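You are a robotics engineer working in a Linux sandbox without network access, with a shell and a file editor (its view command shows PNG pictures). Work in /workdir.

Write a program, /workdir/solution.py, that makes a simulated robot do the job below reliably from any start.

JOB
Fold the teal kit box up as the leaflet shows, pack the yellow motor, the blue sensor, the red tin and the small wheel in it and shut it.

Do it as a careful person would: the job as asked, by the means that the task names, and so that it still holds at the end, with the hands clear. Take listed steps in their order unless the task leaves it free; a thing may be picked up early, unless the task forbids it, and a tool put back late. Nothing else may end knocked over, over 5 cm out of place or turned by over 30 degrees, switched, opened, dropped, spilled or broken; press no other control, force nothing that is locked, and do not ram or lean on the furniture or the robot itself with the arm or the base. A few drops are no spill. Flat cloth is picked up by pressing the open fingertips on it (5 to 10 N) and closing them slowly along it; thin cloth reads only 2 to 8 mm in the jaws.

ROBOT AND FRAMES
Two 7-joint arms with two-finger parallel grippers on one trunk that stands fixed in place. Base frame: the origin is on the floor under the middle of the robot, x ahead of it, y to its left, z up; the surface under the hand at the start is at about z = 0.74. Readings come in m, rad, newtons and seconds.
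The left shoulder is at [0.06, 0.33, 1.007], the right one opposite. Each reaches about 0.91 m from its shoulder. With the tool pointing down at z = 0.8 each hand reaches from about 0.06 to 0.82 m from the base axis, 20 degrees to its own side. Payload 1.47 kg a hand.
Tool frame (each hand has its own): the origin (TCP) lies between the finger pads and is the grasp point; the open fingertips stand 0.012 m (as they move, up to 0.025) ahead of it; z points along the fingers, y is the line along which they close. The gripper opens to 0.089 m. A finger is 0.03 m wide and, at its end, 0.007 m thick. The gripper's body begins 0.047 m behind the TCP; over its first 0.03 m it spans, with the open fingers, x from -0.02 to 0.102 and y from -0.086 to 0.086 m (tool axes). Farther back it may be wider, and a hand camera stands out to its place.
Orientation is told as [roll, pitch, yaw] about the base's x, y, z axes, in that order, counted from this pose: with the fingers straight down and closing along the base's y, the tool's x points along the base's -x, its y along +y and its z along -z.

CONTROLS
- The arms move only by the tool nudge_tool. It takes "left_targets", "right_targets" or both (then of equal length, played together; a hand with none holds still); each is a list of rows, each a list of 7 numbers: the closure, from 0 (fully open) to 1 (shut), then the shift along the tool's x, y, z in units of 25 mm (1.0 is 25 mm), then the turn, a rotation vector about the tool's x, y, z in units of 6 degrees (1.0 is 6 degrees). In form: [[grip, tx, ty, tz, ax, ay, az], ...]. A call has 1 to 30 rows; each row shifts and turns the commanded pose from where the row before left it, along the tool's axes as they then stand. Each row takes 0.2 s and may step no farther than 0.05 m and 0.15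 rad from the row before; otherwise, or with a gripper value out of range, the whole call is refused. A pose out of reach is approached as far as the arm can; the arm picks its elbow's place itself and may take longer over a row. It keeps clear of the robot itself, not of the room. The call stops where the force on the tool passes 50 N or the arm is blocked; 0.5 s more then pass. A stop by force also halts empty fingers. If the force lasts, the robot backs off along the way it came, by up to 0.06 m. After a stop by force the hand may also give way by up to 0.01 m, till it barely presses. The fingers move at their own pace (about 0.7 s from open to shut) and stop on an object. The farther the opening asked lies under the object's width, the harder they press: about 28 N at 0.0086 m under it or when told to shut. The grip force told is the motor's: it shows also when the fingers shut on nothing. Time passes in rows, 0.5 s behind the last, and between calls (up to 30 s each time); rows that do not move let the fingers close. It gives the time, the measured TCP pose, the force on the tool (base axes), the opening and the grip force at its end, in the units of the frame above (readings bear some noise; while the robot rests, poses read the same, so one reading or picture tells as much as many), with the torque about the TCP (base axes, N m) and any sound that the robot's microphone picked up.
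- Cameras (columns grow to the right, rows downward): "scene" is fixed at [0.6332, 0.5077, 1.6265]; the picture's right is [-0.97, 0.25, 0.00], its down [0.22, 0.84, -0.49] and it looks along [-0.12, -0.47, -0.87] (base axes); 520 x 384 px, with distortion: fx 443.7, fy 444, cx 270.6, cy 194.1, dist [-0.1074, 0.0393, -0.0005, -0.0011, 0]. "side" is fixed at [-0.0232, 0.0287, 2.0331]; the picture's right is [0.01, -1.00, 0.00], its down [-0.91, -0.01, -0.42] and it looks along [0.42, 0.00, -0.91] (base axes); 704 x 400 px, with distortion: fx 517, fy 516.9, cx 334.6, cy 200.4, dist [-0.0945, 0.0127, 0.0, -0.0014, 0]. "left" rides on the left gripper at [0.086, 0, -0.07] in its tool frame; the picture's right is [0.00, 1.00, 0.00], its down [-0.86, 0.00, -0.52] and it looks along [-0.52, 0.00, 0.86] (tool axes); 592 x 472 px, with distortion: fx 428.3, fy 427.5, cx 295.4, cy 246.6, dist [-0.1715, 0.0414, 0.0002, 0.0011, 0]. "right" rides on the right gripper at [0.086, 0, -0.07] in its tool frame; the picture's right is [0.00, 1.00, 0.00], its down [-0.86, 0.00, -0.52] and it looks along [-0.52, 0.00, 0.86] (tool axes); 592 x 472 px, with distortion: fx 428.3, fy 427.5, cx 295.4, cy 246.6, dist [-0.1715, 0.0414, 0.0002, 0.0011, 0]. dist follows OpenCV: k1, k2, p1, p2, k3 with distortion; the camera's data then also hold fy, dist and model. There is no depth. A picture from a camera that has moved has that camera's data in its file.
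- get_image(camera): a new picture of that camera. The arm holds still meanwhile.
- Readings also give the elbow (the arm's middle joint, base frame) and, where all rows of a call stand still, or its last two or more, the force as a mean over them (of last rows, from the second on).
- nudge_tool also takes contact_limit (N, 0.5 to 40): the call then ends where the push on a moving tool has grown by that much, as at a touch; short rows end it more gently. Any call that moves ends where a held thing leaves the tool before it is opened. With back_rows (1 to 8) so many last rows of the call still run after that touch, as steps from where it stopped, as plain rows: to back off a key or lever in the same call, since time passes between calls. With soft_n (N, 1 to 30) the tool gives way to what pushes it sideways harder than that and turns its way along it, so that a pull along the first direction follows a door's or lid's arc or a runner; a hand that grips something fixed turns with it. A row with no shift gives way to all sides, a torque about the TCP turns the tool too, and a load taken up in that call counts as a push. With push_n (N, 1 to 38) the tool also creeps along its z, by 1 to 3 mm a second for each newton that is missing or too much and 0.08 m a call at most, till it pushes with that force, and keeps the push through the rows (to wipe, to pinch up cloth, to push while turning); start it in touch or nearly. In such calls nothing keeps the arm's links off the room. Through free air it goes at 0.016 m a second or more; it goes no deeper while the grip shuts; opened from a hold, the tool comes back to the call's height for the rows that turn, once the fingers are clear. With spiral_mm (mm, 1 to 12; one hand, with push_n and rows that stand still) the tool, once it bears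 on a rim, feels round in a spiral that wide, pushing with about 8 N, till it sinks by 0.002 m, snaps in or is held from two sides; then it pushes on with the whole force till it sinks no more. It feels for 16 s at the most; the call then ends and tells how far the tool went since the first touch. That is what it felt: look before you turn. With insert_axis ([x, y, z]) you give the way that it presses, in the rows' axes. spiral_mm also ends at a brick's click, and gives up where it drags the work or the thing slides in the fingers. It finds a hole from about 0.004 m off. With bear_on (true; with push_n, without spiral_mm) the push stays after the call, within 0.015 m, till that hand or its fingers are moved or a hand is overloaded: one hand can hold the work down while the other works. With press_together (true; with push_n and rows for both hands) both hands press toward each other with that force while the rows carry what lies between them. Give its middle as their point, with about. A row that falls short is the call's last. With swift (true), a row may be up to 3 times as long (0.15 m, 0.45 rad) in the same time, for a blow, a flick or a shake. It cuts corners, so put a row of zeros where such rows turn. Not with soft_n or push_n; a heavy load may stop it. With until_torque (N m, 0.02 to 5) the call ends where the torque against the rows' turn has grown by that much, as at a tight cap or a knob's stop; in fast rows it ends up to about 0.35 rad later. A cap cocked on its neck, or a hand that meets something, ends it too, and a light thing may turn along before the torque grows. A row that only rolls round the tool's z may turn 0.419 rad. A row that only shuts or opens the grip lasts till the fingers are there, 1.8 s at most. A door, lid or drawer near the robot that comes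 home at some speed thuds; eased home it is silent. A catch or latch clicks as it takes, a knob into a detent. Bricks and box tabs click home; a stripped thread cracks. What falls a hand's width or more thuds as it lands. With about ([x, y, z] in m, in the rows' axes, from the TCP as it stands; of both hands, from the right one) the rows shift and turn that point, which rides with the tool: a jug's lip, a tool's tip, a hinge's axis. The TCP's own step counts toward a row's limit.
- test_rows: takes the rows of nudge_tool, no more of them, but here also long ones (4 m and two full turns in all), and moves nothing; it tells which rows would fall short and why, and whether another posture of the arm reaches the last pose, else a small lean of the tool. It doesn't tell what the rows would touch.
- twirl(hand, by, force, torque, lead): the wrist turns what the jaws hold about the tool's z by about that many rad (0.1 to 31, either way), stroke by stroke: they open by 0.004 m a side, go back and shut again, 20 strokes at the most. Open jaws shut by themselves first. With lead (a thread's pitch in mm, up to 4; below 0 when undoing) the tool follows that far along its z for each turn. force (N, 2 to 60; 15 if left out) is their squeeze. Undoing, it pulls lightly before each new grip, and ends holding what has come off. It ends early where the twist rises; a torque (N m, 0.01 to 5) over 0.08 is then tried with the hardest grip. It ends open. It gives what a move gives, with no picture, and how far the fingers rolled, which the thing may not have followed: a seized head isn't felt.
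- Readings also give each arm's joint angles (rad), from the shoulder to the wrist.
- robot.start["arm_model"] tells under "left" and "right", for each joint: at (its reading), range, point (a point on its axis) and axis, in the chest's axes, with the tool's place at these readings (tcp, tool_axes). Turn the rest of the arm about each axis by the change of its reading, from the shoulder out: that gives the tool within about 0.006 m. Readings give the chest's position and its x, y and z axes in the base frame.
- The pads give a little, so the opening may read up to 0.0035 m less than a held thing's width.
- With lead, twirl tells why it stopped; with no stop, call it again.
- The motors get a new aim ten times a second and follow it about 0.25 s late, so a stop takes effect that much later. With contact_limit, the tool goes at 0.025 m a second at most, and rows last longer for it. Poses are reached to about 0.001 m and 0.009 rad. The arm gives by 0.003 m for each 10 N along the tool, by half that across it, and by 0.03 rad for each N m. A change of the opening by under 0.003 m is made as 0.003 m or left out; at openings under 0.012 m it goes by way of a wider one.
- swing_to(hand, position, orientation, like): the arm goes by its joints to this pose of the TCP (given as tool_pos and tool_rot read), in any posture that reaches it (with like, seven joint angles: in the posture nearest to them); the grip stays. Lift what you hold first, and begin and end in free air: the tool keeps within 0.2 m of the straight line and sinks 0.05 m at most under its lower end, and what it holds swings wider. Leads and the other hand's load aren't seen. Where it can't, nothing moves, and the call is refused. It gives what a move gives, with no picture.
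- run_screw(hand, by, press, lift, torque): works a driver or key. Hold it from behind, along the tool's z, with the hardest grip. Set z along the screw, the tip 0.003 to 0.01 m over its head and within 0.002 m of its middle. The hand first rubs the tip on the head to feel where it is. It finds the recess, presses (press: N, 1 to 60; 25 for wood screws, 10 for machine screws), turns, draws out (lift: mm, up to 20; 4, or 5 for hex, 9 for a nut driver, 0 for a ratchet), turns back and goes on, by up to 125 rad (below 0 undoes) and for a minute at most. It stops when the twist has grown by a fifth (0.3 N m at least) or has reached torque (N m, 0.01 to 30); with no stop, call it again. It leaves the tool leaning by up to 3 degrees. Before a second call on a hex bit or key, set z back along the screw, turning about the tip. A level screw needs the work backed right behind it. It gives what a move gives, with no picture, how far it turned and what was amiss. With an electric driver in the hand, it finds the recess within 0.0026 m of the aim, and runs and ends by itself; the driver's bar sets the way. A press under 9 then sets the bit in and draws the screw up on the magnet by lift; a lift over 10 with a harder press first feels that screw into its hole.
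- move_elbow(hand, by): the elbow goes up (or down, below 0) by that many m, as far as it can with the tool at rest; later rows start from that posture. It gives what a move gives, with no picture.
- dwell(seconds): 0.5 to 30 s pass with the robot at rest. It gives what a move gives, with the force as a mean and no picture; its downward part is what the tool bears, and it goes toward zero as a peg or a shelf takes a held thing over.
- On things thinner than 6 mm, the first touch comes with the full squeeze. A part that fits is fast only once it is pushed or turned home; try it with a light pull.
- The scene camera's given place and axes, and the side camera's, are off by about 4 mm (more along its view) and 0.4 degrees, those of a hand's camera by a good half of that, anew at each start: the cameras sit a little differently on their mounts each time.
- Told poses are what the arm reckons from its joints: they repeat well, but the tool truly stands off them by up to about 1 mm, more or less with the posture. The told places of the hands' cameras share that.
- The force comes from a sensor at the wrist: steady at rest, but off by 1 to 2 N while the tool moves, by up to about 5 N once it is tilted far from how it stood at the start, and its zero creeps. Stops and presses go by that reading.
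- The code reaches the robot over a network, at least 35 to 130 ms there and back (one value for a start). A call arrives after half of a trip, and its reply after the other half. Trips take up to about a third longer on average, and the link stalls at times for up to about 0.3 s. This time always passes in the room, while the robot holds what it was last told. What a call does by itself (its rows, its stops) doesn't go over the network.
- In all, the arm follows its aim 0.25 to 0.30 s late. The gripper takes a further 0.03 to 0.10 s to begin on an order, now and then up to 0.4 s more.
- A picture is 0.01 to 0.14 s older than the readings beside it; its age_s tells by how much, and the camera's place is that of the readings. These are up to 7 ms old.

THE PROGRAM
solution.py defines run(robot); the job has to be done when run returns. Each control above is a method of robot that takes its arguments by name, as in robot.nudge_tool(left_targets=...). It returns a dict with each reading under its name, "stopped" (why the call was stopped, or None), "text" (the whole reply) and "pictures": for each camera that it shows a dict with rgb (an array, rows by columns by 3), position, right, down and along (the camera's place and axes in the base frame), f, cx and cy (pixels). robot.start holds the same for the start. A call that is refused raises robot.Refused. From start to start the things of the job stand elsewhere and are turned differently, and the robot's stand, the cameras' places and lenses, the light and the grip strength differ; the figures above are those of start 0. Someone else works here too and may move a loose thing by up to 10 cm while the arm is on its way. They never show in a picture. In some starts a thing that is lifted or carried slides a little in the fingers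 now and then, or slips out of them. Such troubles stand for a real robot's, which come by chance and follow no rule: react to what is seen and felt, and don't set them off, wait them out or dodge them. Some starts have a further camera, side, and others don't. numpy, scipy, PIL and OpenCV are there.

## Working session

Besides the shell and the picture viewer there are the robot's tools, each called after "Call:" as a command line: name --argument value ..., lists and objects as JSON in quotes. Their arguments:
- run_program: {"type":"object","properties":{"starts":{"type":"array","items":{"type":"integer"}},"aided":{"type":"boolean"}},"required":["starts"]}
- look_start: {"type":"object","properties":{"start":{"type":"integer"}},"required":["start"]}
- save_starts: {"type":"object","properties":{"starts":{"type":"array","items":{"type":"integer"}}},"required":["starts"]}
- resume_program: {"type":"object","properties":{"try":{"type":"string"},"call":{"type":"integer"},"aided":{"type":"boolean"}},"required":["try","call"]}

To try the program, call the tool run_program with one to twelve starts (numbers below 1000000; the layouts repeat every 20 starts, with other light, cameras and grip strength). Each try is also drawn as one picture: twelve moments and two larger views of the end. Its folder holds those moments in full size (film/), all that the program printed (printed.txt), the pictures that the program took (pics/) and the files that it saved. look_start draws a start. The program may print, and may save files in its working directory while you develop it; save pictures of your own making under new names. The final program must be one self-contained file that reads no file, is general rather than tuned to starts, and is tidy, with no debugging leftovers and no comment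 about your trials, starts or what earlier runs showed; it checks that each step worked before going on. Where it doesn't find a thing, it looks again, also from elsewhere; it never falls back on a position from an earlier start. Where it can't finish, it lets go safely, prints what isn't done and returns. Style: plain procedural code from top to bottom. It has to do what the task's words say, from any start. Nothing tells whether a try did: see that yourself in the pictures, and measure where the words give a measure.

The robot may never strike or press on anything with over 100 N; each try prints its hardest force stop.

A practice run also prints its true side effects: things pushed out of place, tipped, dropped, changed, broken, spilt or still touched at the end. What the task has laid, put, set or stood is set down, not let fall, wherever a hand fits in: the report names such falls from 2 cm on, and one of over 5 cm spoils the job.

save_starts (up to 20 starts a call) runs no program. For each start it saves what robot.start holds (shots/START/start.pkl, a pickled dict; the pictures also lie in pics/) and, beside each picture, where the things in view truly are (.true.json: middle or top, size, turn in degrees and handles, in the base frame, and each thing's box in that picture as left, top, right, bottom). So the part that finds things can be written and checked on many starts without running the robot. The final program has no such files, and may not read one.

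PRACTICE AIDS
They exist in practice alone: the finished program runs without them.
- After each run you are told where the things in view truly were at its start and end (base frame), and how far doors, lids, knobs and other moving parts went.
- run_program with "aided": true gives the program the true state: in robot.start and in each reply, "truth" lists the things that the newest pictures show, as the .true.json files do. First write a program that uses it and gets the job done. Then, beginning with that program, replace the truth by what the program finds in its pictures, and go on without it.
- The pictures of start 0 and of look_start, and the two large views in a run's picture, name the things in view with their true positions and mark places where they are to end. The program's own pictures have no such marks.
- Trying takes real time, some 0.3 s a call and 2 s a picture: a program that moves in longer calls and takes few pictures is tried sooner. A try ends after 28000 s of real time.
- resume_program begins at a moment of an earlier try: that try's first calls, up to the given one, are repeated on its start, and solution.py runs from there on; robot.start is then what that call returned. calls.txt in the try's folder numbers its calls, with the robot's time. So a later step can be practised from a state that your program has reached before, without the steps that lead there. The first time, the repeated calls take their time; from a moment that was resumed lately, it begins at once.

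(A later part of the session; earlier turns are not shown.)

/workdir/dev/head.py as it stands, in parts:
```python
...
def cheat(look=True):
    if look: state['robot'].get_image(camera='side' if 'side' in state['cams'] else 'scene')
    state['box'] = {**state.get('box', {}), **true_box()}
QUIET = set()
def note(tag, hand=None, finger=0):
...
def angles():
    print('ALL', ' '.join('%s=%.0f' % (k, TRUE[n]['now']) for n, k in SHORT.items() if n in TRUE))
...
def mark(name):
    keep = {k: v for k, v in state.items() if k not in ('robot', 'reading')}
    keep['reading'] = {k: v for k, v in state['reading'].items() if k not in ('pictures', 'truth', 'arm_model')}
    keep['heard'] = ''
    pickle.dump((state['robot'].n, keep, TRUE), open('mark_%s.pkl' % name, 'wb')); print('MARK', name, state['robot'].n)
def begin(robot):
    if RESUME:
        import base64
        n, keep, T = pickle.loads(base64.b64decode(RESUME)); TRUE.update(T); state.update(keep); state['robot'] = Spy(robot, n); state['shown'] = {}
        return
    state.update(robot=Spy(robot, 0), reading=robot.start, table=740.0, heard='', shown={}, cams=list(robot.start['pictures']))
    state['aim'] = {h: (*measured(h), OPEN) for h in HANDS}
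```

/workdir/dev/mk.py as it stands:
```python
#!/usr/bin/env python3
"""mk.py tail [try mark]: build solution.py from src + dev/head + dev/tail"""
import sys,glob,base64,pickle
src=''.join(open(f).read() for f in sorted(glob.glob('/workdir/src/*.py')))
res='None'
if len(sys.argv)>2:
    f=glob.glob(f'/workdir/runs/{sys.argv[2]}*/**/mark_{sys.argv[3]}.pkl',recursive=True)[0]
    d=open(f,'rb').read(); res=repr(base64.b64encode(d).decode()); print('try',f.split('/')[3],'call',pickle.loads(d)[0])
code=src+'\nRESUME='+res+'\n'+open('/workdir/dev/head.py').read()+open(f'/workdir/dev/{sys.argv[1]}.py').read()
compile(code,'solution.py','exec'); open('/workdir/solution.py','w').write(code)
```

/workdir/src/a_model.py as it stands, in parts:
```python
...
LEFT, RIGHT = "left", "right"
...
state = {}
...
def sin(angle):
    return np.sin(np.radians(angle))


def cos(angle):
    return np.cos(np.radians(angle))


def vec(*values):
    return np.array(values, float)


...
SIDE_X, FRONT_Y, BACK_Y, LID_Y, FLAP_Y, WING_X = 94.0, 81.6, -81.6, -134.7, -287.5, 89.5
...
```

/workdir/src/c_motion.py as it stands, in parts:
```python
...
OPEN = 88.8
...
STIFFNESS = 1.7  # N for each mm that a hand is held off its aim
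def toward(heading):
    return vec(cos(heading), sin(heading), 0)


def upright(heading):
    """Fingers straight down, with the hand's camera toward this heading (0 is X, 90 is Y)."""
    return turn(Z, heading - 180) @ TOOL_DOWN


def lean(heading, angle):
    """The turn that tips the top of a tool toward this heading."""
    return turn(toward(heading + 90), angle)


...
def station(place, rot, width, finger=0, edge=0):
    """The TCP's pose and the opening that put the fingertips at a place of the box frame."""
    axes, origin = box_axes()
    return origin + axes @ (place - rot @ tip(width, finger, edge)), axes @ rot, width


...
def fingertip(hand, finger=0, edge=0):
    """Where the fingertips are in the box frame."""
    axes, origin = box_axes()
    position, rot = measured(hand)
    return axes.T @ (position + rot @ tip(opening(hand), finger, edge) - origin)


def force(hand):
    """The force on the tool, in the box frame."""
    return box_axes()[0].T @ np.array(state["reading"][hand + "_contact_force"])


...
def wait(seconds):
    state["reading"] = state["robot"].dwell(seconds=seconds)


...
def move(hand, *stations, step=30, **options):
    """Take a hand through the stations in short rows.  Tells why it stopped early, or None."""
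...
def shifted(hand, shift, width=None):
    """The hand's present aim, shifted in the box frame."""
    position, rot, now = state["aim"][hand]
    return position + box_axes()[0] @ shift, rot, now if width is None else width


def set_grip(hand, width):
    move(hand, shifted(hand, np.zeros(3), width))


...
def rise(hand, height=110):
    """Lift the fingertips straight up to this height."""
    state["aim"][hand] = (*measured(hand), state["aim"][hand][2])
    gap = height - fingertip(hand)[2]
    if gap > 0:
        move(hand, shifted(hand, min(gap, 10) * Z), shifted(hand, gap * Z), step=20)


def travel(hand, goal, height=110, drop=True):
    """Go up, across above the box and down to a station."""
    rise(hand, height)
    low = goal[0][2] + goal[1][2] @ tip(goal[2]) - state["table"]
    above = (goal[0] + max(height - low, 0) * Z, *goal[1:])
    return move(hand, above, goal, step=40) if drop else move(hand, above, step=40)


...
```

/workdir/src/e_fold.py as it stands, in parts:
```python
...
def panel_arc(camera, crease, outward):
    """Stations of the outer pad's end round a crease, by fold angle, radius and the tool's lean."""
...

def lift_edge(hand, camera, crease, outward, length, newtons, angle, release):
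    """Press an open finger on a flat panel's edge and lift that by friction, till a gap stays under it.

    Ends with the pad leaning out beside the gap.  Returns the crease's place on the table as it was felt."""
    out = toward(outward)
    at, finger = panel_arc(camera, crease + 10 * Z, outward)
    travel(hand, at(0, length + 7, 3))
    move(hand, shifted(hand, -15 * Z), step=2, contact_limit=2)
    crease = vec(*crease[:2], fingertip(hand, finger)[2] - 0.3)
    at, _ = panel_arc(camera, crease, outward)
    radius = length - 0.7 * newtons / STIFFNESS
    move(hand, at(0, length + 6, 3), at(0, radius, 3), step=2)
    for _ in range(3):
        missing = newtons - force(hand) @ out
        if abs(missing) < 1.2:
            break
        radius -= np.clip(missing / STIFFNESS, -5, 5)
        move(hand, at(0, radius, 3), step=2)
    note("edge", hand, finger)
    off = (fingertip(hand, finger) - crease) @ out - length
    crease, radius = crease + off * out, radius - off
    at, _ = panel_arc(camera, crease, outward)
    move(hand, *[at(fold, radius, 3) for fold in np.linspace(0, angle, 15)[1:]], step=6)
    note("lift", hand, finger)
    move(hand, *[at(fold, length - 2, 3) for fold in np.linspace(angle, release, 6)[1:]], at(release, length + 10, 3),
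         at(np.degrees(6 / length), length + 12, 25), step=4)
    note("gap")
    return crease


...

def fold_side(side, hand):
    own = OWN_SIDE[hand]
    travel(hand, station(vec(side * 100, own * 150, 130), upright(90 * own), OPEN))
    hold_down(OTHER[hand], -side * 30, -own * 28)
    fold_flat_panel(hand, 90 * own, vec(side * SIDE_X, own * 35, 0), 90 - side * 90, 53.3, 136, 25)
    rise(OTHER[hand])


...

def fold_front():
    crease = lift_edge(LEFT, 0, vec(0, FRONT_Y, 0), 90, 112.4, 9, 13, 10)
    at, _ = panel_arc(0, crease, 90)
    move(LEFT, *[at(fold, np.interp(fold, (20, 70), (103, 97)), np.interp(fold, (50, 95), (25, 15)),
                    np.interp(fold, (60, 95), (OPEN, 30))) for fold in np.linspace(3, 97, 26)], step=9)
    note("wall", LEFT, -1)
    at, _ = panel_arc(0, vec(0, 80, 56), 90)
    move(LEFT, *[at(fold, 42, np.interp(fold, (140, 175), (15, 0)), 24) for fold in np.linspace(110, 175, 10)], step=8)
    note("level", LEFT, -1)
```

Call:
resume_program --try "019_start0" --call 63 --aided true

```text
start 0: the program ran to its end; ended at 235 s after 19 calls; force stops 0; side effects: kit box is still touched; picture: runs/020_start0/film.png
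truly, at the start (base frame, m): teal kit box middle [0.513, -0.012, 0.741], turned 161.0 degrees; yellow motor middle [0.362, 0.253, 0.749], turned -110.0 degrees; teal kit box inside top [0.512, -0.014, 0.743], turned 161.0 degrees; blue sensor middle [0.461, 0.3, 0.749], turned -99.0 degrees; red tin middle [0.535, 0.246, 0.749], turned -95.0 degrees; small wheel middle [0.648, 0.285, 0.749], turned -108.0 degrees; teal kit box back wall middle [0.477, -0.114, 0.741], turned to -0.0 degrees (shut 90.0, open 0.0); teal kit box right back ear middle [0.363, -0.073, 0.741], turned to 0.0 degrees (shut 90.0, open 0.0); teal kit box lid middle [0.443, -0.211, 0.741], turned to 0.0 degrees (shut 90.0, open 0.0); teal kit box right side middle [0.399, 0.028, 0.741], turned to 0.0 degrees (shut 90.0, open 0.0); teal kit box right lid wing middle [0.338, -0.178, 0.741], turned to 0.0 degrees (shut 90.0, open 0.0); teal kit box left back ear middle [0.591, -0.153, 0.741], turned to 0.0 degrees (shut 90.0, open 0.0); teal kit box left side middle [0.627, -0.052, 0.741], turned to 0.0 degrees (shut 90.0, open 0.0); teal kit box left lid wing middle [0.545, -0.251, 0.741], turned to 0.0 degrees (shut 90.0, open 0.0); teal kit box front wall middle [0.549, 0.09, 0.741], turned to -0.0 degrees (shut 90.0, open 0.0); teal kit box lid flap middle [0.41, -0.304, 0.741], turned to 0.0 degrees (shut 90.0, open 0.0)
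truly, at the end (base frame, m): teal kit box middle [0.464, -0.098, 0.741], turned 180.0 degrees; yellow motor middle [0.362, 0.253, 0.749], turned -110.0 degrees; teal kit box inside top [0.464, -0.099, 0.743], turned 180.0 degrees; blue sensor middle [0.461, 0.3, 0.749], turned -99.0 degrees; red tin middle [0.535, 0.246, 0.749], turned -95.0 degrees; small wheel middle [0.648, 0.285, 0.749], turned -108.0 degrees; teal kit box back wall middle [0.463, -0.206, 0.742], turned to 0.4 degrees (shut 90.0, open 0.0); teal kit box right front ear middle [0.395, -0.019, 0.773], turned to 89.4 degrees (shut 90.0, open 0.0); teal kit box left front ear middle [0.534, -0.019, 0.773], turned to 87.7 degrees (shut 90.0, open 0.0); teal kit box right back ear middle [0.365, -0.204, 0.767], turned to -0.2 degrees (shut 90.0, open 0.0); teal kit box left back ear middle [0.562, -0.206, 0.767], turned to -0.2 degrees (shut 90.0, open 0.0); teal kit box right side middle [0.365, -0.097, 0.768], turned to 79.9 degrees (shut 90.0, open 0.0); teal kit box left side middle [0.563, -0.098, 0.768], turned to 80.0 degrees (shut 90.0, open 0.0); teal kit box front wall middle [0.465, 0.011, 0.741], turned to -0.1 degrees (shut 90.0, open 0.0); teal kit box wall top middle [0.465, 0.041, 0.742], turned to 0.1 degrees (shut 90.0, open 0.0); teal kit box lid middle [0.462, -0.309, 0.742], turned to -0.4 degrees (shut 90.0, open 0.0)
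truly, parts that move: teal kit box back wall turns from 90 (shut) to 0 (open) degrees: -0 at the start, -0 to 0.4 on the way, 0.4 at the end; teal kit box right back ear turns from 90 (shut) to 0 (open) degrees: 0 at the start, -0.2 to 0 on the way, -0.2 at the end; teal kit box lid turns from 90 (shut) to 0 (open) degrees: 0 at the start, -0.4 to 0 on the way, -0.4 at the end; teal kit box right side turns from 90 (shut) to 0 (open) degrees: 0 at the start, 0 to 91.9 on the way, 79.9 at the end; teal kit box right lid wing turns from 90 (shut) to 0 (open) degrees: 0 at the start, 0 to 0 on the way, 0 at the end; teal kit box left back ear turns from 90 (shut) to 0 (open) degrees: 0 at the start, -0.2 to 0 on the way, -0.2 at the end; teal kit box left side turns from 90 (shut) to 0 (open) degrees: 0 at the start, 0 to 90.9 on the way, 80 at the end; teal kit box left lid wing turns from 90 (shut) to 0 (open) degrees: 0 at the start, 0 to 0.1 on the way, 0.1 at the end
65 square l[93.9 45.2 44.4] F[ 1.  -0.2 -0.3] o89 d(0,0,0) fs=91 ns=74 ffe=88 nfe=89
67 rest d(0,0,0) fs=80
69 square l[-93.7  44.9  44.9] F[-1.3 -0.  -0.3] o89 d(0,-0,0) ns=92
71 rest d(0,-0,0) ns=80
MARK square 72
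78 edge l[  0.5 192.3   0.4] F[0.  8.7 3. ] o89 d(-0,-0,-0)
79 lift l[  0.5 188.8  22.6] F[0.8 7.5 0.8] o89 d(0,-1,0) fw=6 rim=6 in=6
80 gap d(0,-1,0) fw=0 rim=0 in=0
81 wall l[-0.4 67.9 96.1] F[ 0.6  0.2 -0.2] o30 d(0,-1,0)
82 level l[-0.3 37.7 59.7] F[-0.4 -0.5  0. ] o24 d(0,-1,0)
ALL fs=80 ns=80 ffe=88 nfe=89 fbe=-0 nbe=-0 fw=-0 rim=0 in=0 bw=0 lid=-0 flap=0 fwi=0 nwi=0
MARK level 82
```

```bash
cd /workdir && python3 - <<'E'
s=open('/workdir/src/e_fold.py').read()
a=s.index('def lift_edge'); b=s.index('def fold_side')
s=s[:a]+'''def lift_edge(hand, camera, crease, outward, length):
    """Press an open finger on a flat panel's edge and lift that by friction, until the pad is behind it."""
    at, finger = panel_arc(camera, crease + 10 * Z, outward)
    travel(hand, at(0, length + 7, 3))
    move(hand, shifted(hand, -15 * Z), step=2, contact_limit=2)
    crease = vec(*crease[:2], fingertip(hand, finger)[2] - 0.3)
    at, _ = panel_arc(camera, crease, outward)
    move(hand, at(0, length + 6, 3), at(0, length - 5, 3), step=2)
    radius, reached = length - 5, 0
    for fold, newtons in ((0, 10), (7, 13), (15, 16), (27, 16)):
        move(hand, *[at(a, radius, 3) for a in np.linspace(reached, fold, 5)[1:]])
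        reached = fold
        for _ in range(2):
            missing = newtons - np.hypot(force(hand) @ toward(outward), force(hand)[2] * (fold > 0))
            if missing > 1 and radius > length - 17:
                radius -= min(missing / STIFFNESS, 4)
                move(hand, at(fold, radius, 3), step=1.5)
        note("lift%d r%.1f" % (fold, radius - length), hand, finger)
    move(hand, *[at(a, np.interp(a, (45, 70), (radius, length - 10)), np.interp(a, (40, 70), (3, 22)))
                 for a in np.linspace(30, 70, 14)], step=6)
    note("up", hand, finger)


def fold_flat_panel(hand, camera, crease, outward, length, angle, seconds):
    lift_edge(hand, camera, crease, outward, length)
    at, finger = panel_arc(camera, crease + 1.3 * Z, outward)
    radius = length - 9
    move(hand, *[at(fold, radius, 22) for fold in np.linspace(75, angle, 14)], step=8)
    note("over", hand, finger)
    wait(seconds)
    move(hand, *[at(fold, radius, 22) for fold in np.linspace(angle, 45, 10)], step=10)
    rise(hand)
    note("rest")


'''+s[b:]
a=s.index('def fold_front')
s=s[:a]+'''def fold_front():
    lift_edge(LEFT, 0, vec(0, 138.5, 0), 90, 55.5)
    at, _ = panel_arc(0, vec(0, FRONT_Y, 1.3), 90)
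    move(LEFT, *[at(fold, np.interp(fold, (35, 70), (86, 93)), np.interp(fold, (50, 100), (22, 15)),
                    np.interp(fold, (60, 100), (OPEN, 32))) for fold in np.linspace(35, 102, 20)], step=9)
    note("wall", LEFT, -1)
    at, _ = panel_arc(0, vec(0, 80, 56), 90)
    move(LEFT, *[at(fold, 42, np.interp(fold, (140, 175), (15, 0)), 24) for fold in np.linspace(125, 175, 10)], step=8)
    note("level", LEFT, -1)
'''
open('/workdir/src/e_fold.py','w').write(s)
E
cat > dev/t2.py <<'E'
def run(robot):
    begin(robot)
    fold_front(); angles(); mark('level')
E
dev/mk.py t2 020 square
```

```text
try 020_start0 call 72
```

Call:
resume_program --try "020_start0" --call 72 --aided true

```text
start 0: the program ran to its end; ended at 239 s after 15 calls; force stops 0; side effects: kit box is still touched; kit box inner is still touched; picture: runs/021_start0/film.png
truly, at the start (base frame, m): teal kit box middle [0.513, -0.012, 0.741], turned 161.0 degrees; yellow motor middle [0.362, 0.253, 0.749], turned -110.0 degrees; teal kit box inside top [0.512, -0.014, 0.743], turned 161.0 degrees; blue sensor middle [0.461, 0.3, 0.749], turned -99.0 degrees; red tin middle [0.535, 0.246, 0.749], turned -95.0 degrees; small wheel middle [0.648, 0.285, 0.749], turned -108.0 degrees; teal kit box back wall middle [0.477, -0.114, 0.741], turned to -0.0 degrees (shut 90.0, open 0.0); teal kit box right back ear middle [0.363, -0.073, 0.741], turned to 0.0 degrees (shut 90.0, open 0.0); teal kit box lid middle [0.443, -0.211, 0.741], turned to 0.0 degrees (shut 90.0, open 0.0); teal kit box right side middle [0.399, 0.028, 0.741], turned to 0.0 degrees (shut 90.0, open 0.0); teal kit box right lid wing middle [0.338, -0.178, 0.741], turned to 0.0 degrees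 (shut 90.0, open 0.0); teal kit box left back ear middle [0.591, -0.153, 0.741], turned to 0.0 degrees (shut 90.0, open 0.0); teal kit box left side middle [0.627, -0.052, 0.741], turned to 0.0 degrees (shut 90.0, open 0.0); teal kit box left lid wing middle [0.545, -0.251, 0.741], turned to 0.0 degrees (shut 90.0, open 0.0); teal kit box front wall middle [0.549, 0.09, 0.741], turned to -0.0 degrees (shut 90.0, open 0.0); teal kit box lid flap middle [0.41, -0.304, 0.741], turned to 0.0 degrees (shut 90.0, open 0.0)
truly, at the end (base frame, m): teal kit box middle [0.465, -0.1, 0.741], turned 179.0 degrees; yellow motor middle [0.362, 0.253, 0.749], turned -110.0 degrees; teal kit box inside top [0.465, -0.102, 0.743], turned 179.0 degrees; blue sensor middle [0.461, 0.3, 0.749], turned -99.0 degrees; red tin middle [0.535, 0.246, 0.749], turned -95.0 degrees; small wheel middle [0.648, 0.285, 0.749], turned -108.0 degrees; teal kit box inner wall middle [0.465, -0.045, 0.801], turned to 79.6 degrees (shut 90.0, open 0.0); teal kit box back wall middle [0.464, -0.208, 0.742], turned to 0.4 degrees (shut 90.0, open 0.0); teal kit box wall top middle [0.466, -0.018, 0.798], turned to 12.8 degrees (shut 90.0, open 0.0); teal kit box front wall middle [0.466, -0.018, 0.768], turned to 88.4 degrees (shut 90.0, open 0.0); teal kit box right front ear middle [0.396, -0.021, 0.773], turned to 89.3 degrees (shut 90.0, open 0.0); teal kit box left front ear middle [0.535, -0.022, 0.773], turned to 89.2 degrees (shut 90.0, open 0.0); teal kit box right back ear middle [0.365, -0.207, 0.767], turned to -0.2 degrees (shut 90.0, open 0.0); teal kit box left back ear middle [0.562, -0.209, 0.767], turned to -0.2 degrees (shut 90.0, open 0.0); teal kit box right side middle [0.366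, -0.099, 0.768], turned to 79.9 degrees (shut 90.0, open 0.0); teal kit box left side middle [0.563, -0.101, 0.768], turned to 80.0 degrees (shut 90.0, open 0.0)
truly, parts that move: teal kit box back wall turns from 90 (shut) to 0 (open) degrees: -0 at the start, -0 to 0.4 on the way, 0.4 at the end; teal kit box right back ear turns from 90 (shut) to 0 (open) degrees: 0 at the start, -0.2 to 0 on the way, -0.2 at the end; teal kit box lid turns from 90 (shut) to 0 (open) degrees: 0 at the start, -0.4 to 0 on the way, -0.4 at the end; teal kit box right side turns from 90 (shut) to 0 (open) degrees: 0 at the start, 0 to 91.9 on the way, 79.9 at the end; teal kit box right lid wing turns from 90 (shut) to 0 (open) degrees: 0 at the start, 0 to 0 on the way, 0 at the end; teal kit box left back ear turns from 90 (shut) to 0 (open) degrees: 0 at the start, -0.2 to 0 on the way, -0.2 at the end; teal kit box left side turns from 90 (shut) to 0 (open) degrees: 0 at the start, 0 to 90.9 on the way, 80 at the end; teal kit box left lid wing turns from 90 (shut) to 0 (open) degrees: 0 at the start, 0 to 0 on the way, 0 at the end
78 lift0 r-8.2 l[  0.4 192.1   0.1] F[-1.4  9.3  3.2] o89 d(-0,-0,-0) fs=80 ns=80 ffe=88 nfe=89
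80 lift7 r-11.0 l[  0.5 191.6   2.8] F[ 0.2 12.3  0.4] o89 d(-0,-1,-0)
83 lift15 r-14.3 l[  0.6 189.9   8.1] F[-1.2 15.7  1.6] o89 d(0,-2,0) rim=4 in=4
84 lift27 r-14.3 l[  0.9 187.1  17. ] F[-0.7 16.7  3.2] o89 d(0,-2,0) rim=9 in=9
85 up l[  0.8 155.8  44. ] F[1.4 2.7 0.7] o89 d(1,-3,-0) fw=5 in=52
86 wall l[ 0.2 62.1 92.7] F[1.3 1.3 1.4] o31 d(1,-3,-0) fw=75 in=49
87 level l[-0.1 37.2 61.1] F[ 0.3 -0.9  3.4] o24 d(1,-3,-0) ffe=89 fw=88 rim=13 in=80
ALL fs=80 ns=80 ffe=89 nfe=89 fbe=-0 nbe=-0 fw=88 rim=13 in=80 bw=0 lid=-0 flap=0 fwi=0 nwi=0
MARK level 87
```

```bash
cd /workdir && python3 - <<'E'
s=open('/workdir/src/e_fold.py').read()
s+='''

def roll_inner_wall():
    def at(fold, outer_y, tilt):
        place = vec(0, 77 - 42 * sin(fold) + 1.3 * cos(fold), 59 + 42 * cos(fold) + 1.3 * sin(fold))
        return station(place, lean(-90, tilt) @ upright(0), outer_y - place[1], 1)
    move(LEFT, at(90, 36, 0), at(90, 36, 8), at(90, 65, 8), at(90, 94, 8))
    note("swap", LEFT, 1)
    for part in ((100, 110, 120, 130), (140, 150, 160), (167, 174, 180)):
        move(LEFT, *[at(fold, np.interp(fold, (90, 130, 180), (94, 87, 84)), np.interp(fold, (90, 140), (8, 0))) for fold in part], step=4)
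        note("roll", LEFT, 1)
    move(LEFT, station(vec(0, 78.85, 17), upright(0), 0))
    set_grip(LEFT, 0)
    note("pinch", LEFT)
'''
open('/workdir/src/e_fold.py','w').write(s)
E
cat > dev/t2.py <<'E'
def run(robot):
    begin(robot); cheat()
    roll_inner_wall(); angles(); mark('pinch')
    set_grip(LEFT, 30); rise(LEFT); note('free'); cheat()
    move(LEFT, station(vec(0, 60, 200), upright(0), OPEN)); state['robot'].get_image(camera='left'); angles()
E
dev/mk.py t2 021 level
```

```text
try 021_start0 call 87
```

Call:
resume_program --try "021_start0" --call 87 --aided true

```text
start 0: the program ran to its end; ended at 253 s after 12 calls; force stops 0; side effects: kit box is still touched; picture: runs/022_start0/film.png
truly, at the start (base frame, m): teal kit box middle [0.513, -0.012, 0.741], turned 161.0 degrees; yellow motor middle [0.362, 0.253, 0.749], turned -110.0 degrees; teal kit box inside top [0.512, -0.014, 0.743], turned 161.0 degrees; blue sensor middle [0.461, 0.3, 0.749], turned -99.0 degrees; red tin middle [0.535, 0.246, 0.749], turned -95.0 degrees; small wheel middle [0.648, 0.285, 0.749], turned -108.0 degrees; teal kit box back wall middle [0.477, -0.114, 0.741], turned to -0.0 degrees (shut 90.0, open 0.0); teal kit box right back ear middle [0.363, -0.073, 0.741], turned to 0.0 degrees (shut 90.0, open 0.0); teal kit box lid middle [0.443, -0.211, 0.741], turned to 0.0 degrees (shut 90.0, open 0.0); teal kit box right side middle [0.399, 0.028, 0.741], turned to 0.0 degrees (shut 90.0, open 0.0); teal kit box right lid wing middle [0.338, -0.178, 0.741], turned to 0.0 degrees (shut 90.0, open 0.0); teal kit box left back ear middle [0.591, -0.153, 0.741], turned to 0.0 degrees (shut 90.0, open 0.0); teal kit box left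 side middle [0.627, -0.052, 0.741], turned to 0.0 degrees (shut 90.0, open 0.0); teal kit box left lid wing middle [0.545, -0.251, 0.741], turned to 0.0 degrees (shut 90.0, open 0.0); teal kit box front wall middle [0.549, 0.09, 0.741], turned to -0.0 degrees (shut 90.0, open 0.0); teal kit box lid flap middle [0.41, -0.304, 0.741], turned to 0.0 degrees (shut 90.0, open 0.0)
truly, at the end (base frame, m): teal kit box middle [0.465, -0.1, 0.741], turned 179.0 degrees; yellow motor middle [0.362, 0.253, 0.749], turned -110.0 degrees; teal kit box inside top [0.465, -0.102, 0.743], turned 179.0 degrees; blue sensor middle [0.461, 0.3, 0.749], turned -99.0 degrees; red tin middle [0.535, 0.246, 0.749], turned -95.0 degrees; small wheel middle [0.648, 0.285, 0.749], turned -108.0 degrees; teal kit box back wall middle [0.464, -0.208, 0.742], turned to 0.4 degrees (shut 90.0, open 0.0); teal kit box right back ear middle [0.365, -0.207, 0.767], turned to -0.2 degrees (shut 90.0, open 0.0); teal kit box left back ear middle [0.562, -0.209, 0.767], turned to -0.2 degrees (shut 90.0, open 0.0); teal kit box right side middle [0.366, -0.099, 0.768], turned to 80.0 degrees (shut 90.0, open 0.0); teal kit box left side middle [0.563, -0.101, 0.768], turned to 80.0 degrees (shut 90.0, open 0.0); teal kit box inner wall middle [0.466, 0.014, 0.809], turned to 62.9 degrees (shut 90.0, open 0.0); teal kit box right front ear middle [0.396, -0.018, 0.773], turned to 84.4 degrees (shut 90.0, open 0.0); teal kit box left front ear middle [0.535, -0.02, 0.773], turned to 84.4 degrees (shut 90.0, open 0.0); teal kit box lid middle [0.463, -0.311, 0.742], turned to -0.4 degrees (shut 90.0, open 0.0); teal kit box front wall middle [0.466, 0.0, 0.761], turned to 45.4 degrees (shut 90.0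, open 0.0)
truly, parts that move: teal kit box back wall turns from 90 (shut) to 0 (open) degrees: -0 at the start, -0 to 0.4 on the way, 0.4 at the end; teal kit box right back ear turns from 90 (shut) to 0 (open) degrees: 0 at the start, -0.2 to 0 on the way, -0.2 at the end; teal kit box lid turns from 90 (shut) to 0 (open) degrees: 0 at the start, -0.4 to 0 on the way, -0.4 at the end; teal kit box right side turns from 90 (shut) to 0 (open) degrees: 0 at the start, 0 to 87.1 on the way, 80 at the end; teal kit box right lid wing turns from 90 (shut) to 0 (open) degrees: 0 at the start, 0 to 0 on the way, 0 at the end; teal kit box left back ear turns from 90 (shut) to 0 (open) degrees: 0 at the start, -0.2 to 0 on the way, -0.2 at the end; teal kit box left side turns from 90 (shut) to 0 (open) degrees: 0 at the start, 0 to 87.1 on the way, 80 at the end; teal kit box left lid wing turns from 90 (shut) to 0 (open) degrees: 0 at the start, 0 to 0 on the way, 0 at the end
89 swap l[ 0.6 35.5 60.8] F[-1.4  0.4  3.4] o59 d(0,0,0) fs=80 ns=80 ffe=88 nfe=89 fw=56 rim=8 in=76
90 roll l[ 1.7 40.1 38. ] F[-0.7 -0.4  8.6] o47 d(0,0,0) fs=87 ns=87 ffe=117 nfe=118 fw=76 rim=10 in=100
91 roll l[ 2.2 52.3 27.3] F[-0.9 -2.2 11.3] o34 d(0,0,0) ffe=93 nfe=94 fw=60 in=106
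92 roll l[ 1.5 62.1 19.6] F[ 1.1 -1.7  4.5] o33 d(0,0,0) ffe=84 nfe=84 fw=47 rim=9 in=109
94 pinch l[ 1.5 78.6 18.3] F[ 1.2 -1.2  3.3] o32 d(0,0,0)
ALL fs=87 ns=87 ffe=84 nfe=84 fbe=-0 nbe=-0 fw=47 rim=9 in=109 bw=0 lid=-0 flap=0 fwi=0 nwi=0
MARK pinch 94
  |95 stopped in row 1 (left hand): the held thing left the tool; the commanded pose is now the measured one
  |96 stopped in row 4 (left hand): the held thing left the tool; the commanded pose is now the measured one
96 free d(0,0,0) fs=80 ns=80 fw=45 rim=1 in=63
ALL fs=80 ns=80 ffe=84 nfe=84 fbe=-0 nbe=-0 fw=45 rim=1 in=63 bw=0 lid=-0 flap=0 fwi=0 nwi=0
```

```bash
cd /workdir && python3 - <<'E'
s=open('/workdir/src/e_fold.py').read()
a=s.index('def fold_front')
s=s[:a]+'''def raise_front_wall():
    lift_edge(LEFT, 0, vec(0, 138.5, 0), 90, 55.5)
    at, _ = panel_arc(0, vec(0, FRONT_Y, 1.3), 90)
    move(LEFT, *[at(fold, np.interp(fold, (35, 70), (86, 93)), 22) for fold in np.linspace(35, 105, 18)], step=9)
    note("wall", LEFT, -1)
    move(LEFT, *[at(fold, 95, 22) for fold in np.linspace(100, 45, 8)], step=14)
    note("rest")
    rise(LEFT, 125)


def roll_inner_wall():
    def at(y, z, tilt, outer_y):
        return station(vec(0, y, z), lean(90, tilt) @ upright(0), (outer_y - y) / cos(tilt), 1)

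    def over(fold):
        y = np.interp(fold, (60, 90, 180), (85, 80, 77)) - 42 * sin(fold) + 1.3 * cos(fold)
        z = 58 + 42 * cos(fold) + 1.3 * sin(fold)
        return at(y, z, np.interp(fold, (80, 150), (30, 0)), y + 44 if fold < 80 else 84)
    rising = [(FRONT_Y + 94 * cos(fold), 94 * sin(fold)) for fold in np.linspace(40, 100, 13)]
    travel(LEFT, at(*rising[0], 30, rising[0][0] + 44), 125)
    move(LEFT, *[at(y, z, 30, y + 44) for y, z in rising], step=9)
    note("wall", LEFT, 1)
    for part in ((40, 50, 60, 70, 80), (90, 100, 110), (120, 130, 140), (150, 160), (167, 174, 180)):
        move(LEFT, *[over(fold) for fold in part], step=4)
        note("roll", LEFT, 1)
    move(LEFT, station(vec(0, 78.85, 17), upright(0), 0))
    set_grip(LEFT, 0)
    note("pinch", LEFT)
'''
open('/workdir/src/e_fold.py','w').write(s)
E
cat > dev/t2.py <<'E'
def run(robot):
    begin(robot); QUIET.update(['up'])
    raise_front_wall(); cheat(); mark('raised')
    roll_inner_wall(); angles(); mark('pinch')
    set_grip(LEFT, 30); set_grip(LEFT, 30); rise(LEFT); rise(LEFT); note('free'); cheat()
    move(LEFT, station(vec(0, 60, 200), upright(0), OPEN)); state['robot'].get_image(camera='left'); angles()
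E
dev/mk.py t2 020 square
```

```text
try 020_start0 call 72
```

Call:
resume_program --try "020_start0" --call 72 --aided true

```text
start 0: the program ran to its end; ended at 262 s after 33 calls; force stops 0; side effects: kit box is still touched; picture: runs/023_start0/film.png
truly, at the start (base frame, m): teal kit box middle [0.513, -0.012, 0.741], turned 161.0 degrees; yellow motor middle [0.362, 0.253, 0.749], turned -110.0 degrees; teal kit box inside top [0.512, -0.014, 0.743], turned 161.0 degrees; blue sensor middle [0.461, 0.3, 0.749], turned -99.0 degrees; red tin middle [0.535, 0.246, 0.749], turned -95.0 degrees; small wheel middle [0.648, 0.285, 0.749], turned -108.0 degrees; teal kit box back wall middle [0.477, -0.114, 0.741], turned to -0.0 degrees (shut 90.0, open 0.0); teal kit box right back ear middle [0.363, -0.073, 0.741], turned to 0.0 degrees (shut 90.0, open 0.0); teal kit box lid middle [0.443, -0.211, 0.741], turned to 0.0 degrees (shut 90.0, open 0.0); teal kit box right side middle [0.399, 0.028, 0.741], turned to 0.0 degrees (shut 90.0, open 0.0); teal kit box right lid wing middle [0.338, -0.178, 0.741], turned to 0.0 degrees (shut 90.0, open 0.0); teal kit box left back ear middle [0.591, -0.153, 0.741], turned to 0.0 degrees (shut 90.0, open 0.0); teal kit box left side middle [0.627, -0.052, 0.741], turned to 0.0 degrees (shut 90.0, open 0.0); teal kit box left lid wing middle [0.545, -0.251, 0.741], turned to 0.0 degrees (shut 90.0, open 0.0); teal kit box front wall middle [0.549, 0.09, 0.741], turned to -0.0 degrees (shut 90.0, open 0.0); teal kit box lid flap middle [0.41, -0.304, 0.741], turned to 0.0 degrees (shut 90.0, open 0.0)
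truly, at the end (base frame, m): teal kit box middle [0.465, -0.1, 0.741], turned 179.0 degrees; yellow motor middle [0.362, 0.253, 0.749], turned -110.0 degrees; teal kit box inside top [0.465, -0.102, 0.743], turned 179.0 degrees; blue sensor middle [0.461, 0.3, 0.749], turned -99.0 degrees; red tin middle [0.535, 0.246, 0.749], turned -95.0 degrees; small wheel middle [0.648, 0.285, 0.749], turned -108.0 degrees; teal kit box back wall middle [0.464, -0.208, 0.742], turned to 0.4 degrees (shut 90.0, open 0.0); teal kit box right back ear middle [0.365, -0.207, 0.767], turned to -0.2 degrees (shut 90.0, open 0.0); teal kit box left back ear middle [0.563, -0.209, 0.767], turned to -0.2 degrees (shut 90.0, open 0.0); teal kit box right side middle [0.366, -0.099, 0.768], turned to 79.7 degrees (shut 90.0, open 0.0); teal kit box left side middle [0.564, -0.101, 0.768], turned to 79.8 degrees (shut 90.0, open 0.0); teal kit box right front ear middle [0.396, -0.021, 0.773], turned to 89.4 degrees (shut 90.0, open 0.0); teal kit box inner wall middle [0.466, 0.025, 0.813], turned to 26.6 degrees (shut 90.0, open 0.0); teal kit box left front ear middle [0.536, -0.022, 0.773], turned to 87.8 degrees (shut 90.0, open 0.0); teal kit box front wall middle [0.466, -0.002, 0.762], turned to 50.2 degrees (shut 90.0, open 0.0); teal kit box lid middle [0.463, -0.311, 0.742], turned to -0.5 degrees (shut 90.0, open 0.0)
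truly, parts that move: teal kit box back wall turns from 90 (shut) to 0 (open) degrees: -0 at the start, -0 to 0.4 on the way, 0.4 at the end; teal kit box right back ear turns from 90 (shut) to 0 (open) degrees: 0 at the start, -0.2 to 0 on the way, -0.2 at the end; teal kit box lid turns from 90 (shut) to 0 (open) degrees: 0 at the start, -0.5 to 0 on the way, -0.5 at the end; teal kit box right side turns from 90 (shut) to 0 (open) degrees: 0 at the start, 0 to 80 on the way, 79.7 at the end; teal kit box right lid wing turns from 90 (shut) to 0 (open) degrees: 0 at the start, 0 to 0 on the way, 0 at the end; teal kit box left back ear turns from 90 (shut) to 0 (open) degrees: 0 at the start, -0.2 to 0 on the way, -0.2 at the end; teal kit box left side turns from 90 (shut) to 0 (open) degrees: 0 at the start, 0 to 80 on the way, 79.8 at the end; teal kit box left lid wing turns from 90 (shut) to 0 (open) degrees: 0 at the start, 0 to 0 on the way, 0 at the end
78 lift0 r-8.2 l[  0.4 192.1   0.1] F[-1.4  9.3  3.2] o89 d(-0,-0,-0) fs=80 ns=80 ffe=88 nfe=89
80 lift7 r-10.9 l[  0.5 191.6   2.8] F[ 0.1 12.5  0.3] o89 d(-0,-1,-0)
83 lift15 r-14.2 l[  0.6 189.8   8.3] F[-1.6 15.8  1.2] o89 d(0,-2,0) rim=4 in=4
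84 lift27 r-14.2 l[  0.9 186.8  17.4] F[-1.4 16.2  2.9] o89 d(0,-2,0) rim=9 in=10
86 wall l[-0.  57.4 91.7] F[0.9 1.2 2.2] o89 d(1,-3,-0) fw=79 in=48
87 rest d(1,-3,-0) fw=37 rim=1 in=27
MARK raised 89
91 wall l[ 0.5 65.5 92.9] F[1.  2.3 0.9] o51 d(0,0,0) fw=62 rim=3 in=30
92 roll l[-0.3 41.9 66.7] F[1.5 3.4 1.3] o51 d(0,0,0) fw=85 rim=1 in=26
93 roll l[ 0.3 41.4 45. ] F[-0.7  4.6  3.2] o47 d(0,0,0)
94 roll l[ 0.8 49.7 33.2] F[-3.1  5.6 12.7] o36 d(0,0,0) in=36
95 roll l[ 0.8 57.  32. ] F[-6.2  4.9 23.8] o27 d(0,0,0) ffe=90 fw=89 rim=-2
96 roll l[ 0.8 64.  33.9] F[-8.2  4.6 31.4] o22 d(0,0,0) in=32
98 pinch l[ 1.  75.3 34. ] F[-8.4  5.8 32.3] o22 d(0,0,0)
ALL fs=80 ns=80 ffe=90 nfe=90 fbe=-0 nbe=-0 fw=90 rim=-3 in=31 bw=0 lid=-0 flap=0 fwi=0 nwi=0
MARK pinch 98
102 free d(0,0,0) ffe=88 fw=50 rim=1 in=27
ALL fs=80 ns=80 ffe=88 nfe=89 fbe=-0 nbe=-0 fw=50 rim=1 in=27 bw=0 lid=-0 flap=0 fwi=0 nwi=0
```

```bash
cd /workdir && python3 - <<'E'
s=open('/workdir/src/e_fold.py').read()
s=s.replace("travel(LEFT, at(*rising[0], 30, rising[0][0] + 44), 125)","travel(LEFT, at(178, 58, 30, 222), 125)")
open('/workdir/src/e_fold.py','w').write(s)
E
cat > dev/t2.py <<'E'
def run(robot):
    begin(robot); QUIET.update(['up'])
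    roll_inner_wall(); angles(); mark('pinch')
    set_grip(LEFT, 30); set_grip(LEFT, 30); rise(LEFT); rise(LEFT); note('free'); cheat()
    move(LEFT, station(vec(0, 60, 200), upright(0), OPEN)); state['robot'].get_image(camera='left'); angles()
E
dev/mk.py t2 023 raised
```

```text
try 023_start0 call 89
```

Call:
resume_program --try "023_start0" --call 89 --aided true

```text
start 0: the program ran to its end; ended at 261 s after 16 calls; force stops 0; side effects: kit box is still touched; picture: runs/024_start0/film.png
truly, at the start (base frame, m): teal kit box middle [0.513, -0.012, 0.741], turned 161.0 degrees; yellow motor middle [0.362, 0.253, 0.749], turned -110.0 degrees; teal kit box inside top [0.512, -0.014, 0.743], turned 161.0 degrees; blue sensor middle [0.461, 0.3, 0.749], turned -99.0 degrees; red tin middle [0.535, 0.246, 0.749], turned -95.0 degrees; small wheel middle [0.648, 0.285, 0.749], turned -108.0 degrees; teal kit box back wall middle [0.477, -0.114, 0.741], turned to -0.0 degrees (shut 90.0, open 0.0); teal kit box right back ear middle [0.363, -0.073, 0.741], turned to 0.0 degrees (shut 90.0, open 0.0); teal kit box lid middle [0.443, -0.211, 0.741], turned to 0.0 degrees (shut 90.0, open 0.0); teal kit box right side middle [0.399, 0.028, 0.741], turned to 0.0 degrees (shut 90.0, open 0.0); teal kit box right lid wing middle [0.338, -0.178, 0.741], turned to 0.0 degrees (shut 90.0, open 0.0); teal kit box left back ear middle [0.591, -0.153, 0.741], turned to 0.0 degrees (shut 90.0, open 0.0); teal kit box left side middle [0.627, -0.052, 0.741], turned to 0.0 degrees (shut 90.0, open 0.0); teal kit box left lid wing middle [0.545, -0.251, 0.741], turned to 0.0 degrees (shut 90.0, open 0.0); teal kit box front wall middle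 [0.549, 0.09, 0.741], turned to -0.0 degrees (shut 90.0, open 0.0); teal kit box lid flap middle [0.41, -0.304, 0.741], turned to 0.0 degrees (shut 90.0, open 0.0)
truly, at the end (base frame, m): teal kit box middle [0.465, -0.1, 0.741], turned 179.0 degrees; yellow motor middle [0.362, 0.253, 0.749], turned -110.0 degrees; teal kit box inside top [0.465, -0.102, 0.743], turned 179.0 degrees; blue sensor middle [0.461, 0.3, 0.749], turned -99.0 degrees; red tin middle [0.535, 0.246, 0.749], turned -95.0 degrees; small wheel middle [0.648, 0.285, 0.749], turned -108.0 degrees; teal kit box back wall middle [0.464, -0.208, 0.742], turned to 0.5 degrees (shut 90.0, open 0.0); teal kit box right back ear middle [0.365, -0.206, 0.767], turned to -0.2 degrees (shut 90.0, open 0.0); teal kit box left back ear middle [0.562, -0.209, 0.767], turned to -0.2 degrees (shut 90.0, open 0.0); teal kit box right side middle [0.366, -0.099, 0.768], turned to 80.0 degrees (shut 90.0, open 0.0); teal kit box left side middle [0.564, -0.101, 0.768], turned to 80.0 degrees (shut 90.0, open 0.0); teal kit box inner wall middle [0.466, -0.001, 0.808], turned to 70.0 degrees (shut 90.0, open 0.0); teal kit box right front ear middle [0.396, -0.02, 0.773], turned to 88.1 degrees (shut 90.0, open 0.0); teal kit box left front ear middle [0.536, -0.021, 0.773], turned to 87.7 degrees (shut 90.0, open 0.0); teal kit box front wall middle [0.466, -0.002, 0.763], turned to 52.1 degrees (shut 90.0, open 0.0); teal kit box lid middle [0.463, -0.311, 0.742], turned to -0.6 degrees (shut 90.0, open 0.0)
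truly, parts that move: teal kit box back wall turns from 90 (shut) to 0 (open) degrees: -0 at the start, -0 to 0.5 on the way, 0.5 at the end; teal kit box right back ear turns from 90 (shut) to 0 (open) degrees: 0 at the start, -0.2 to 0 on the way, -0.2 at the end; teal kit box lid turns from 90 (shut) to 0 (open) degrees: 0 at the start, -0.6 to 0 on the way, -0.6 at the end; teal kit box right side turns from 90 (shut) to 0 (open) degrees: 0 at the start, 0 to 87.2 on the way, 80 at the end; teal kit box right lid wing turns from 90 (shut) to 0 (open) degrees: 0 at the start, 0 to 0 on the way, 0 at the end; teal kit box left back ear turns from 90 (shut) to 0 (open) degrees: 0 at the start, -0.2 to 0 on the way, -0.2 at the end; teal kit box left side turns from 90 (shut) to 0 (open) degrees: 0 at the start, 0 to 87.2 on the way, 80 at the end; teal kit box left lid wing turns from 90 (shut) to 0 (open) degrees: 0 at the start, 0 to 0 on the way, 0 at the end
91 wall l[-0.  65.1 92. ] F[1.3 1.9 0. ] o50 d(0,0,0) fs=80 ns=80 ffe=89 nfe=89 fw=87 rim=5 in=36
92 roll l[ 0.4 41.1 67.8] F[1.1 2.6 3.2] o51 d(0,0,0) ffe=106 nfe=106 fw=93 rim=14 in=63
93 roll l[ 0.8 34.6 56.7] F[-4.5  1.8 17.7] o50 d(0,0,0) in=80
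94 roll l[ 1.  36.8 54.6] F[-14.6   6.8  41.3] o45 d(0,0,0) rim=9 in=87
95 roll l[ 1.  33.1 51.1] F[-12.8  -3.1  43.6] o49 d(0,0,0) ffe=104 nfe=104 rim=6 in=92
96 roll l[ 1.2 35.1 50. ] F[-10.6 -10.1  42.9] o48 d(0,0,0) fs=82 ns=82 in=96
98 pinch l[ 1.6 62.8 47.8] F[-13.1  -1.9  46.7] o38 d(0,0,0) fs=84 ffe=101 nfe=100 fw=91 rim=4 in=103
ALL fs=84 ns=84 ffe=101 nfe=100 fbe=-0 nbe=-0 fw=91 rim=4 in=103 bw=0 lid=-0 flap=0 fwi=0 nwi=0
MARK pinch 98
  |99 stopped in row 2 (left hand): the held thing left the tool; the commanded pose is now the measured one
102 free d(0,0,0) fs=80 ns=80 ffe=88 nfe=88 fw=52 rim=13 in=70
ALL fs=80 ns=80 ffe=88 nfe=88 fbe=-0 nbe=-0 fw=52 rim=13 in=70 bw=0 lid=-1 flap=0 fwi=0 nwi=0
```

```bash
cd /workdir && python3 - <<'E'
s=open('/workdir/src/e_fold.py').read()
a=s.index('    def over(fold)'); b=s.index('    rising =')
s=s[:a]+'''    def over(fold):
        y = np.interp(fold, (40, 65, 85, 135, 180), (85, 84, 93, 87, 77)) - 42 * sin(fold) + 1.3 * cos(fold)
        z = np.interp(fold, (140, 180), (60, 57)) + 42 * cos(fold) + 1.3 * sin(fold)
        return at(y, z, np.interp(fold, (80, 150), (30, 0)), max(y + 40, 90) if fold < 90 else np.interp(fold, (90, 135, 180), (90, 88, 84)))
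'''+s[b:]
s=s.replace("((40, 50, 60, 70, 80), (90, 100, 110), (120, 130, 140), (150, 160), (167, 174, 180))","((40, 50, 60, 70), (78, 85), (92, 100), (110, 120), (130, 140), (150, 160), (167, 174, 180))")
open('/workdir/src/e_fold.py','w').write(s)
E
dev/mk.py t2 023 raised
```

```text
try 023_start0 call 89
```

Call:
resume_program --try "023_start0" --call 89 --aided true

```text
start 0: the program ran to its end; ended at 264 s after 18 calls; force stops 0; side effects: kit box is still touched; picture: runs/025_start0/film.png
truly, at the start (base frame, m): teal kit box middle [0.513, -0.012, 0.741], turned 161.0 degrees; yellow motor middle [0.362, 0.253, 0.749], turned -110.0 degrees; teal kit box inside top [0.512, -0.014, 0.743], turned 161.0 degrees; blue sensor middle [0.461, 0.3, 0.749], turned -99.0 degrees; red tin middle [0.535, 0.246, 0.749], turned -95.0 degrees; small wheel middle [0.648, 0.285, 0.749], turned -108.0 degrees; teal kit box back wall middle [0.477, -0.114, 0.741], turned to -0.0 degrees (shut 90.0, open 0.0); teal kit box right back ear middle [0.363, -0.073, 0.741], turned to 0.0 degrees (shut 90.0, open 0.0); teal kit box lid middle [0.443, -0.211, 0.741], turned to 0.0 degrees (shut 90.0, open 0.0); teal kit box right side middle [0.399, 0.028, 0.741], turned to 0.0 degrees (shut 90.0, open 0.0); teal kit box right lid wing middle [0.338, -0.178, 0.741], turned to 0.0 degrees (shut 90.0, open 0.0); teal kit box left back ear middle [0.591, -0.153, 0.741], turned to 0.0 degrees (shut 90.0, open 0.0); teal kit box left side middle [0.627, -0.052, 0.741], turned to 0.0 degrees (shut 90.0, open 0.0); teal kit box left lid wing middle [0.545, -0.251, 0.741], turned to 0.0 degrees (shut 90.0, open 0.0); teal kit box front wall middle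 [0.549, 0.09, 0.741], turned to -0.0 degrees (shut 90.0, open 0.0); teal kit box lid flap middle [0.41, -0.304, 0.741], turned to 0.0 degrees (shut 90.0, open 0.0)
truly, at the end (base frame, m): teal kit box middle [0.465, -0.1, 0.741], turned 179.0 degrees; yellow motor middle [0.362, 0.253, 0.749], turned -110.0 degrees; teal kit box inside top [0.465, -0.102, 0.743], turned 179.0 degrees; blue sensor middle [0.461, 0.3, 0.749], turned -99.0 degrees; red tin middle [0.535, 0.246, 0.749], turned -95.0 degrees; small wheel middle [0.648, 0.285, 0.749], turned -108.0 degrees; teal kit box back wall middle [0.464, -0.208, 0.742], turned to 0.4 degrees (shut 90.0, open 0.0); teal kit box right back ear middle [0.365, -0.206, 0.767], turned to -0.2 degrees (shut 90.0, open 0.0); teal kit box left back ear middle [0.562, -0.209, 0.767], turned to -0.2 degrees (shut 90.0, open 0.0); teal kit box right side middle [0.366, -0.099, 0.768], turned to 80.0 degrees (shut 90.0, open 0.0); teal kit box left side middle [0.564, -0.101, 0.768], turned to 80.0 degrees (shut 90.0, open 0.0); teal kit box inner wall middle [0.466, -0.002, 0.807], turned to 68.0 degrees (shut 90.0, open 0.0); teal kit box right front ear middle [0.396, -0.02, 0.773], turned to 88.1 degrees (shut 90.0, open 0.0); teal kit box left front ear middle [0.536, -0.021, 0.773], turned to 87.8 degrees (shut 90.0, open 0.0); teal kit box front wall middle [0.466, -0.002, 0.762], turned to 51.0 degrees (shut 90.0, open 0.0); teal kit box lid middle [0.463, -0.311, 0.742], turned to -0.5 degrees (shut 90.0, open 0.0)
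truly, parts that move: teal kit box back wall turns from 90 (shut) to 0 (open) degrees: -0 at the start, -0 to 0.4 on the way, 0.4 at the end; teal kit box right back ear turns from 90 (shut) to 0 (open) degrees: 0 at the start, -0.2 to 0 on the way, -0.2 at the end; teal kit box lid turns from 90 (shut) to 0 (open) degrees: 0 at the start, -0.5 to 0 on the way, -0.5 at the end; teal kit box right side turns from 90 (shut) to 0 (open) degrees: 0 at the start, 0 to 86.9 on the way, 80 at the end; teal kit box right lid wing turns from 90 (shut) to 0 (open) degrees: 0 at the start, 0 to 0 on the way, 0 at the end; teal kit box left back ear turns from 90 (shut) to 0 (open) degrees: 0 at the start, -0.2 to 0 on the way, -0.2 at the end; teal kit box left side turns from 90 (shut) to 0 (open) degrees: 0 at the start, 0 to 86.9 on the way, 80 at the end; teal kit box left lid wing turns from 90 (shut) to 0 (open) degrees: 0 at the start, 0 to 0 on the way, 0 at the end
91 wall l[ 0.3 65.2 91.8] F[1.2 1.9 0.3] o50 d(0,0,0) fs=80 ns=80 ffe=89 nfe=89 fw=87 rim=5 in=36
92 roll l[ 0.4 46.3 77. ] F[1.5 0.7 3.8] o50 d(0,0,0) ffe=92 nfe=92 fw=91 rim=11 in=55
93 roll l[ 0.3 50.  66.9] F[ 1.  -0.5  3.9] o45 d(0,0,0) ffe=89 nfe=89 fw=87 rim=13 in=71
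94 roll l[ 0.4 48.8 55.1] F[1.7 0.1 3.4] o43 d(0,0,0) in=90
95 roll l[ 0.5 47.2 48.8] F[-2.7 -0.2 12.8] o39 d(0,0,0) ffe=91 nfe=92 fw=91 rim=10 in=100
96 roll l[ 0.5 49.1 44.9] F[-8.   2.7 25.5] o34 d(0,0,0) fs=81 ns=82 rim=13 in=104
97 roll l[ 0.9 51.1 40.9] F[-11.    1.5  34. ] o32 d(0,0,0) rim=15 in=109
98 roll l[ 0.8 55.5 35.5] F[-8.6 -1.7 31.1] o28 d(0,0,0) fs=84 ns=84 ffe=90 nfe=90 rim=24 in=113
100 pinch l[ 1.  74.1 27.2] F[-4.3 -0.1 18.8] o20 d(0,0,0) fs=86 ns=86 rim=41 in=117
ALL fs=86 ns=86 ffe=90 nfe=90 fbe=-0 nbe=-0 fw=90 rim=41 in=117 bw=0 lid=-0 flap=0 fwi=0 nwi=0
MARK pinch 100
104 free d(0,0,0) fs=80 ns=80 ffe=88 nfe=88 fw=51 rim=19 in=68
ALL fs=80 ns=80 ffe=88 nfe=88 fbe=-0 nbe=-0 fw=51 rim=19 in=68 bw=0 lid=-0 flap=0 fwi=0 nwi=0
```

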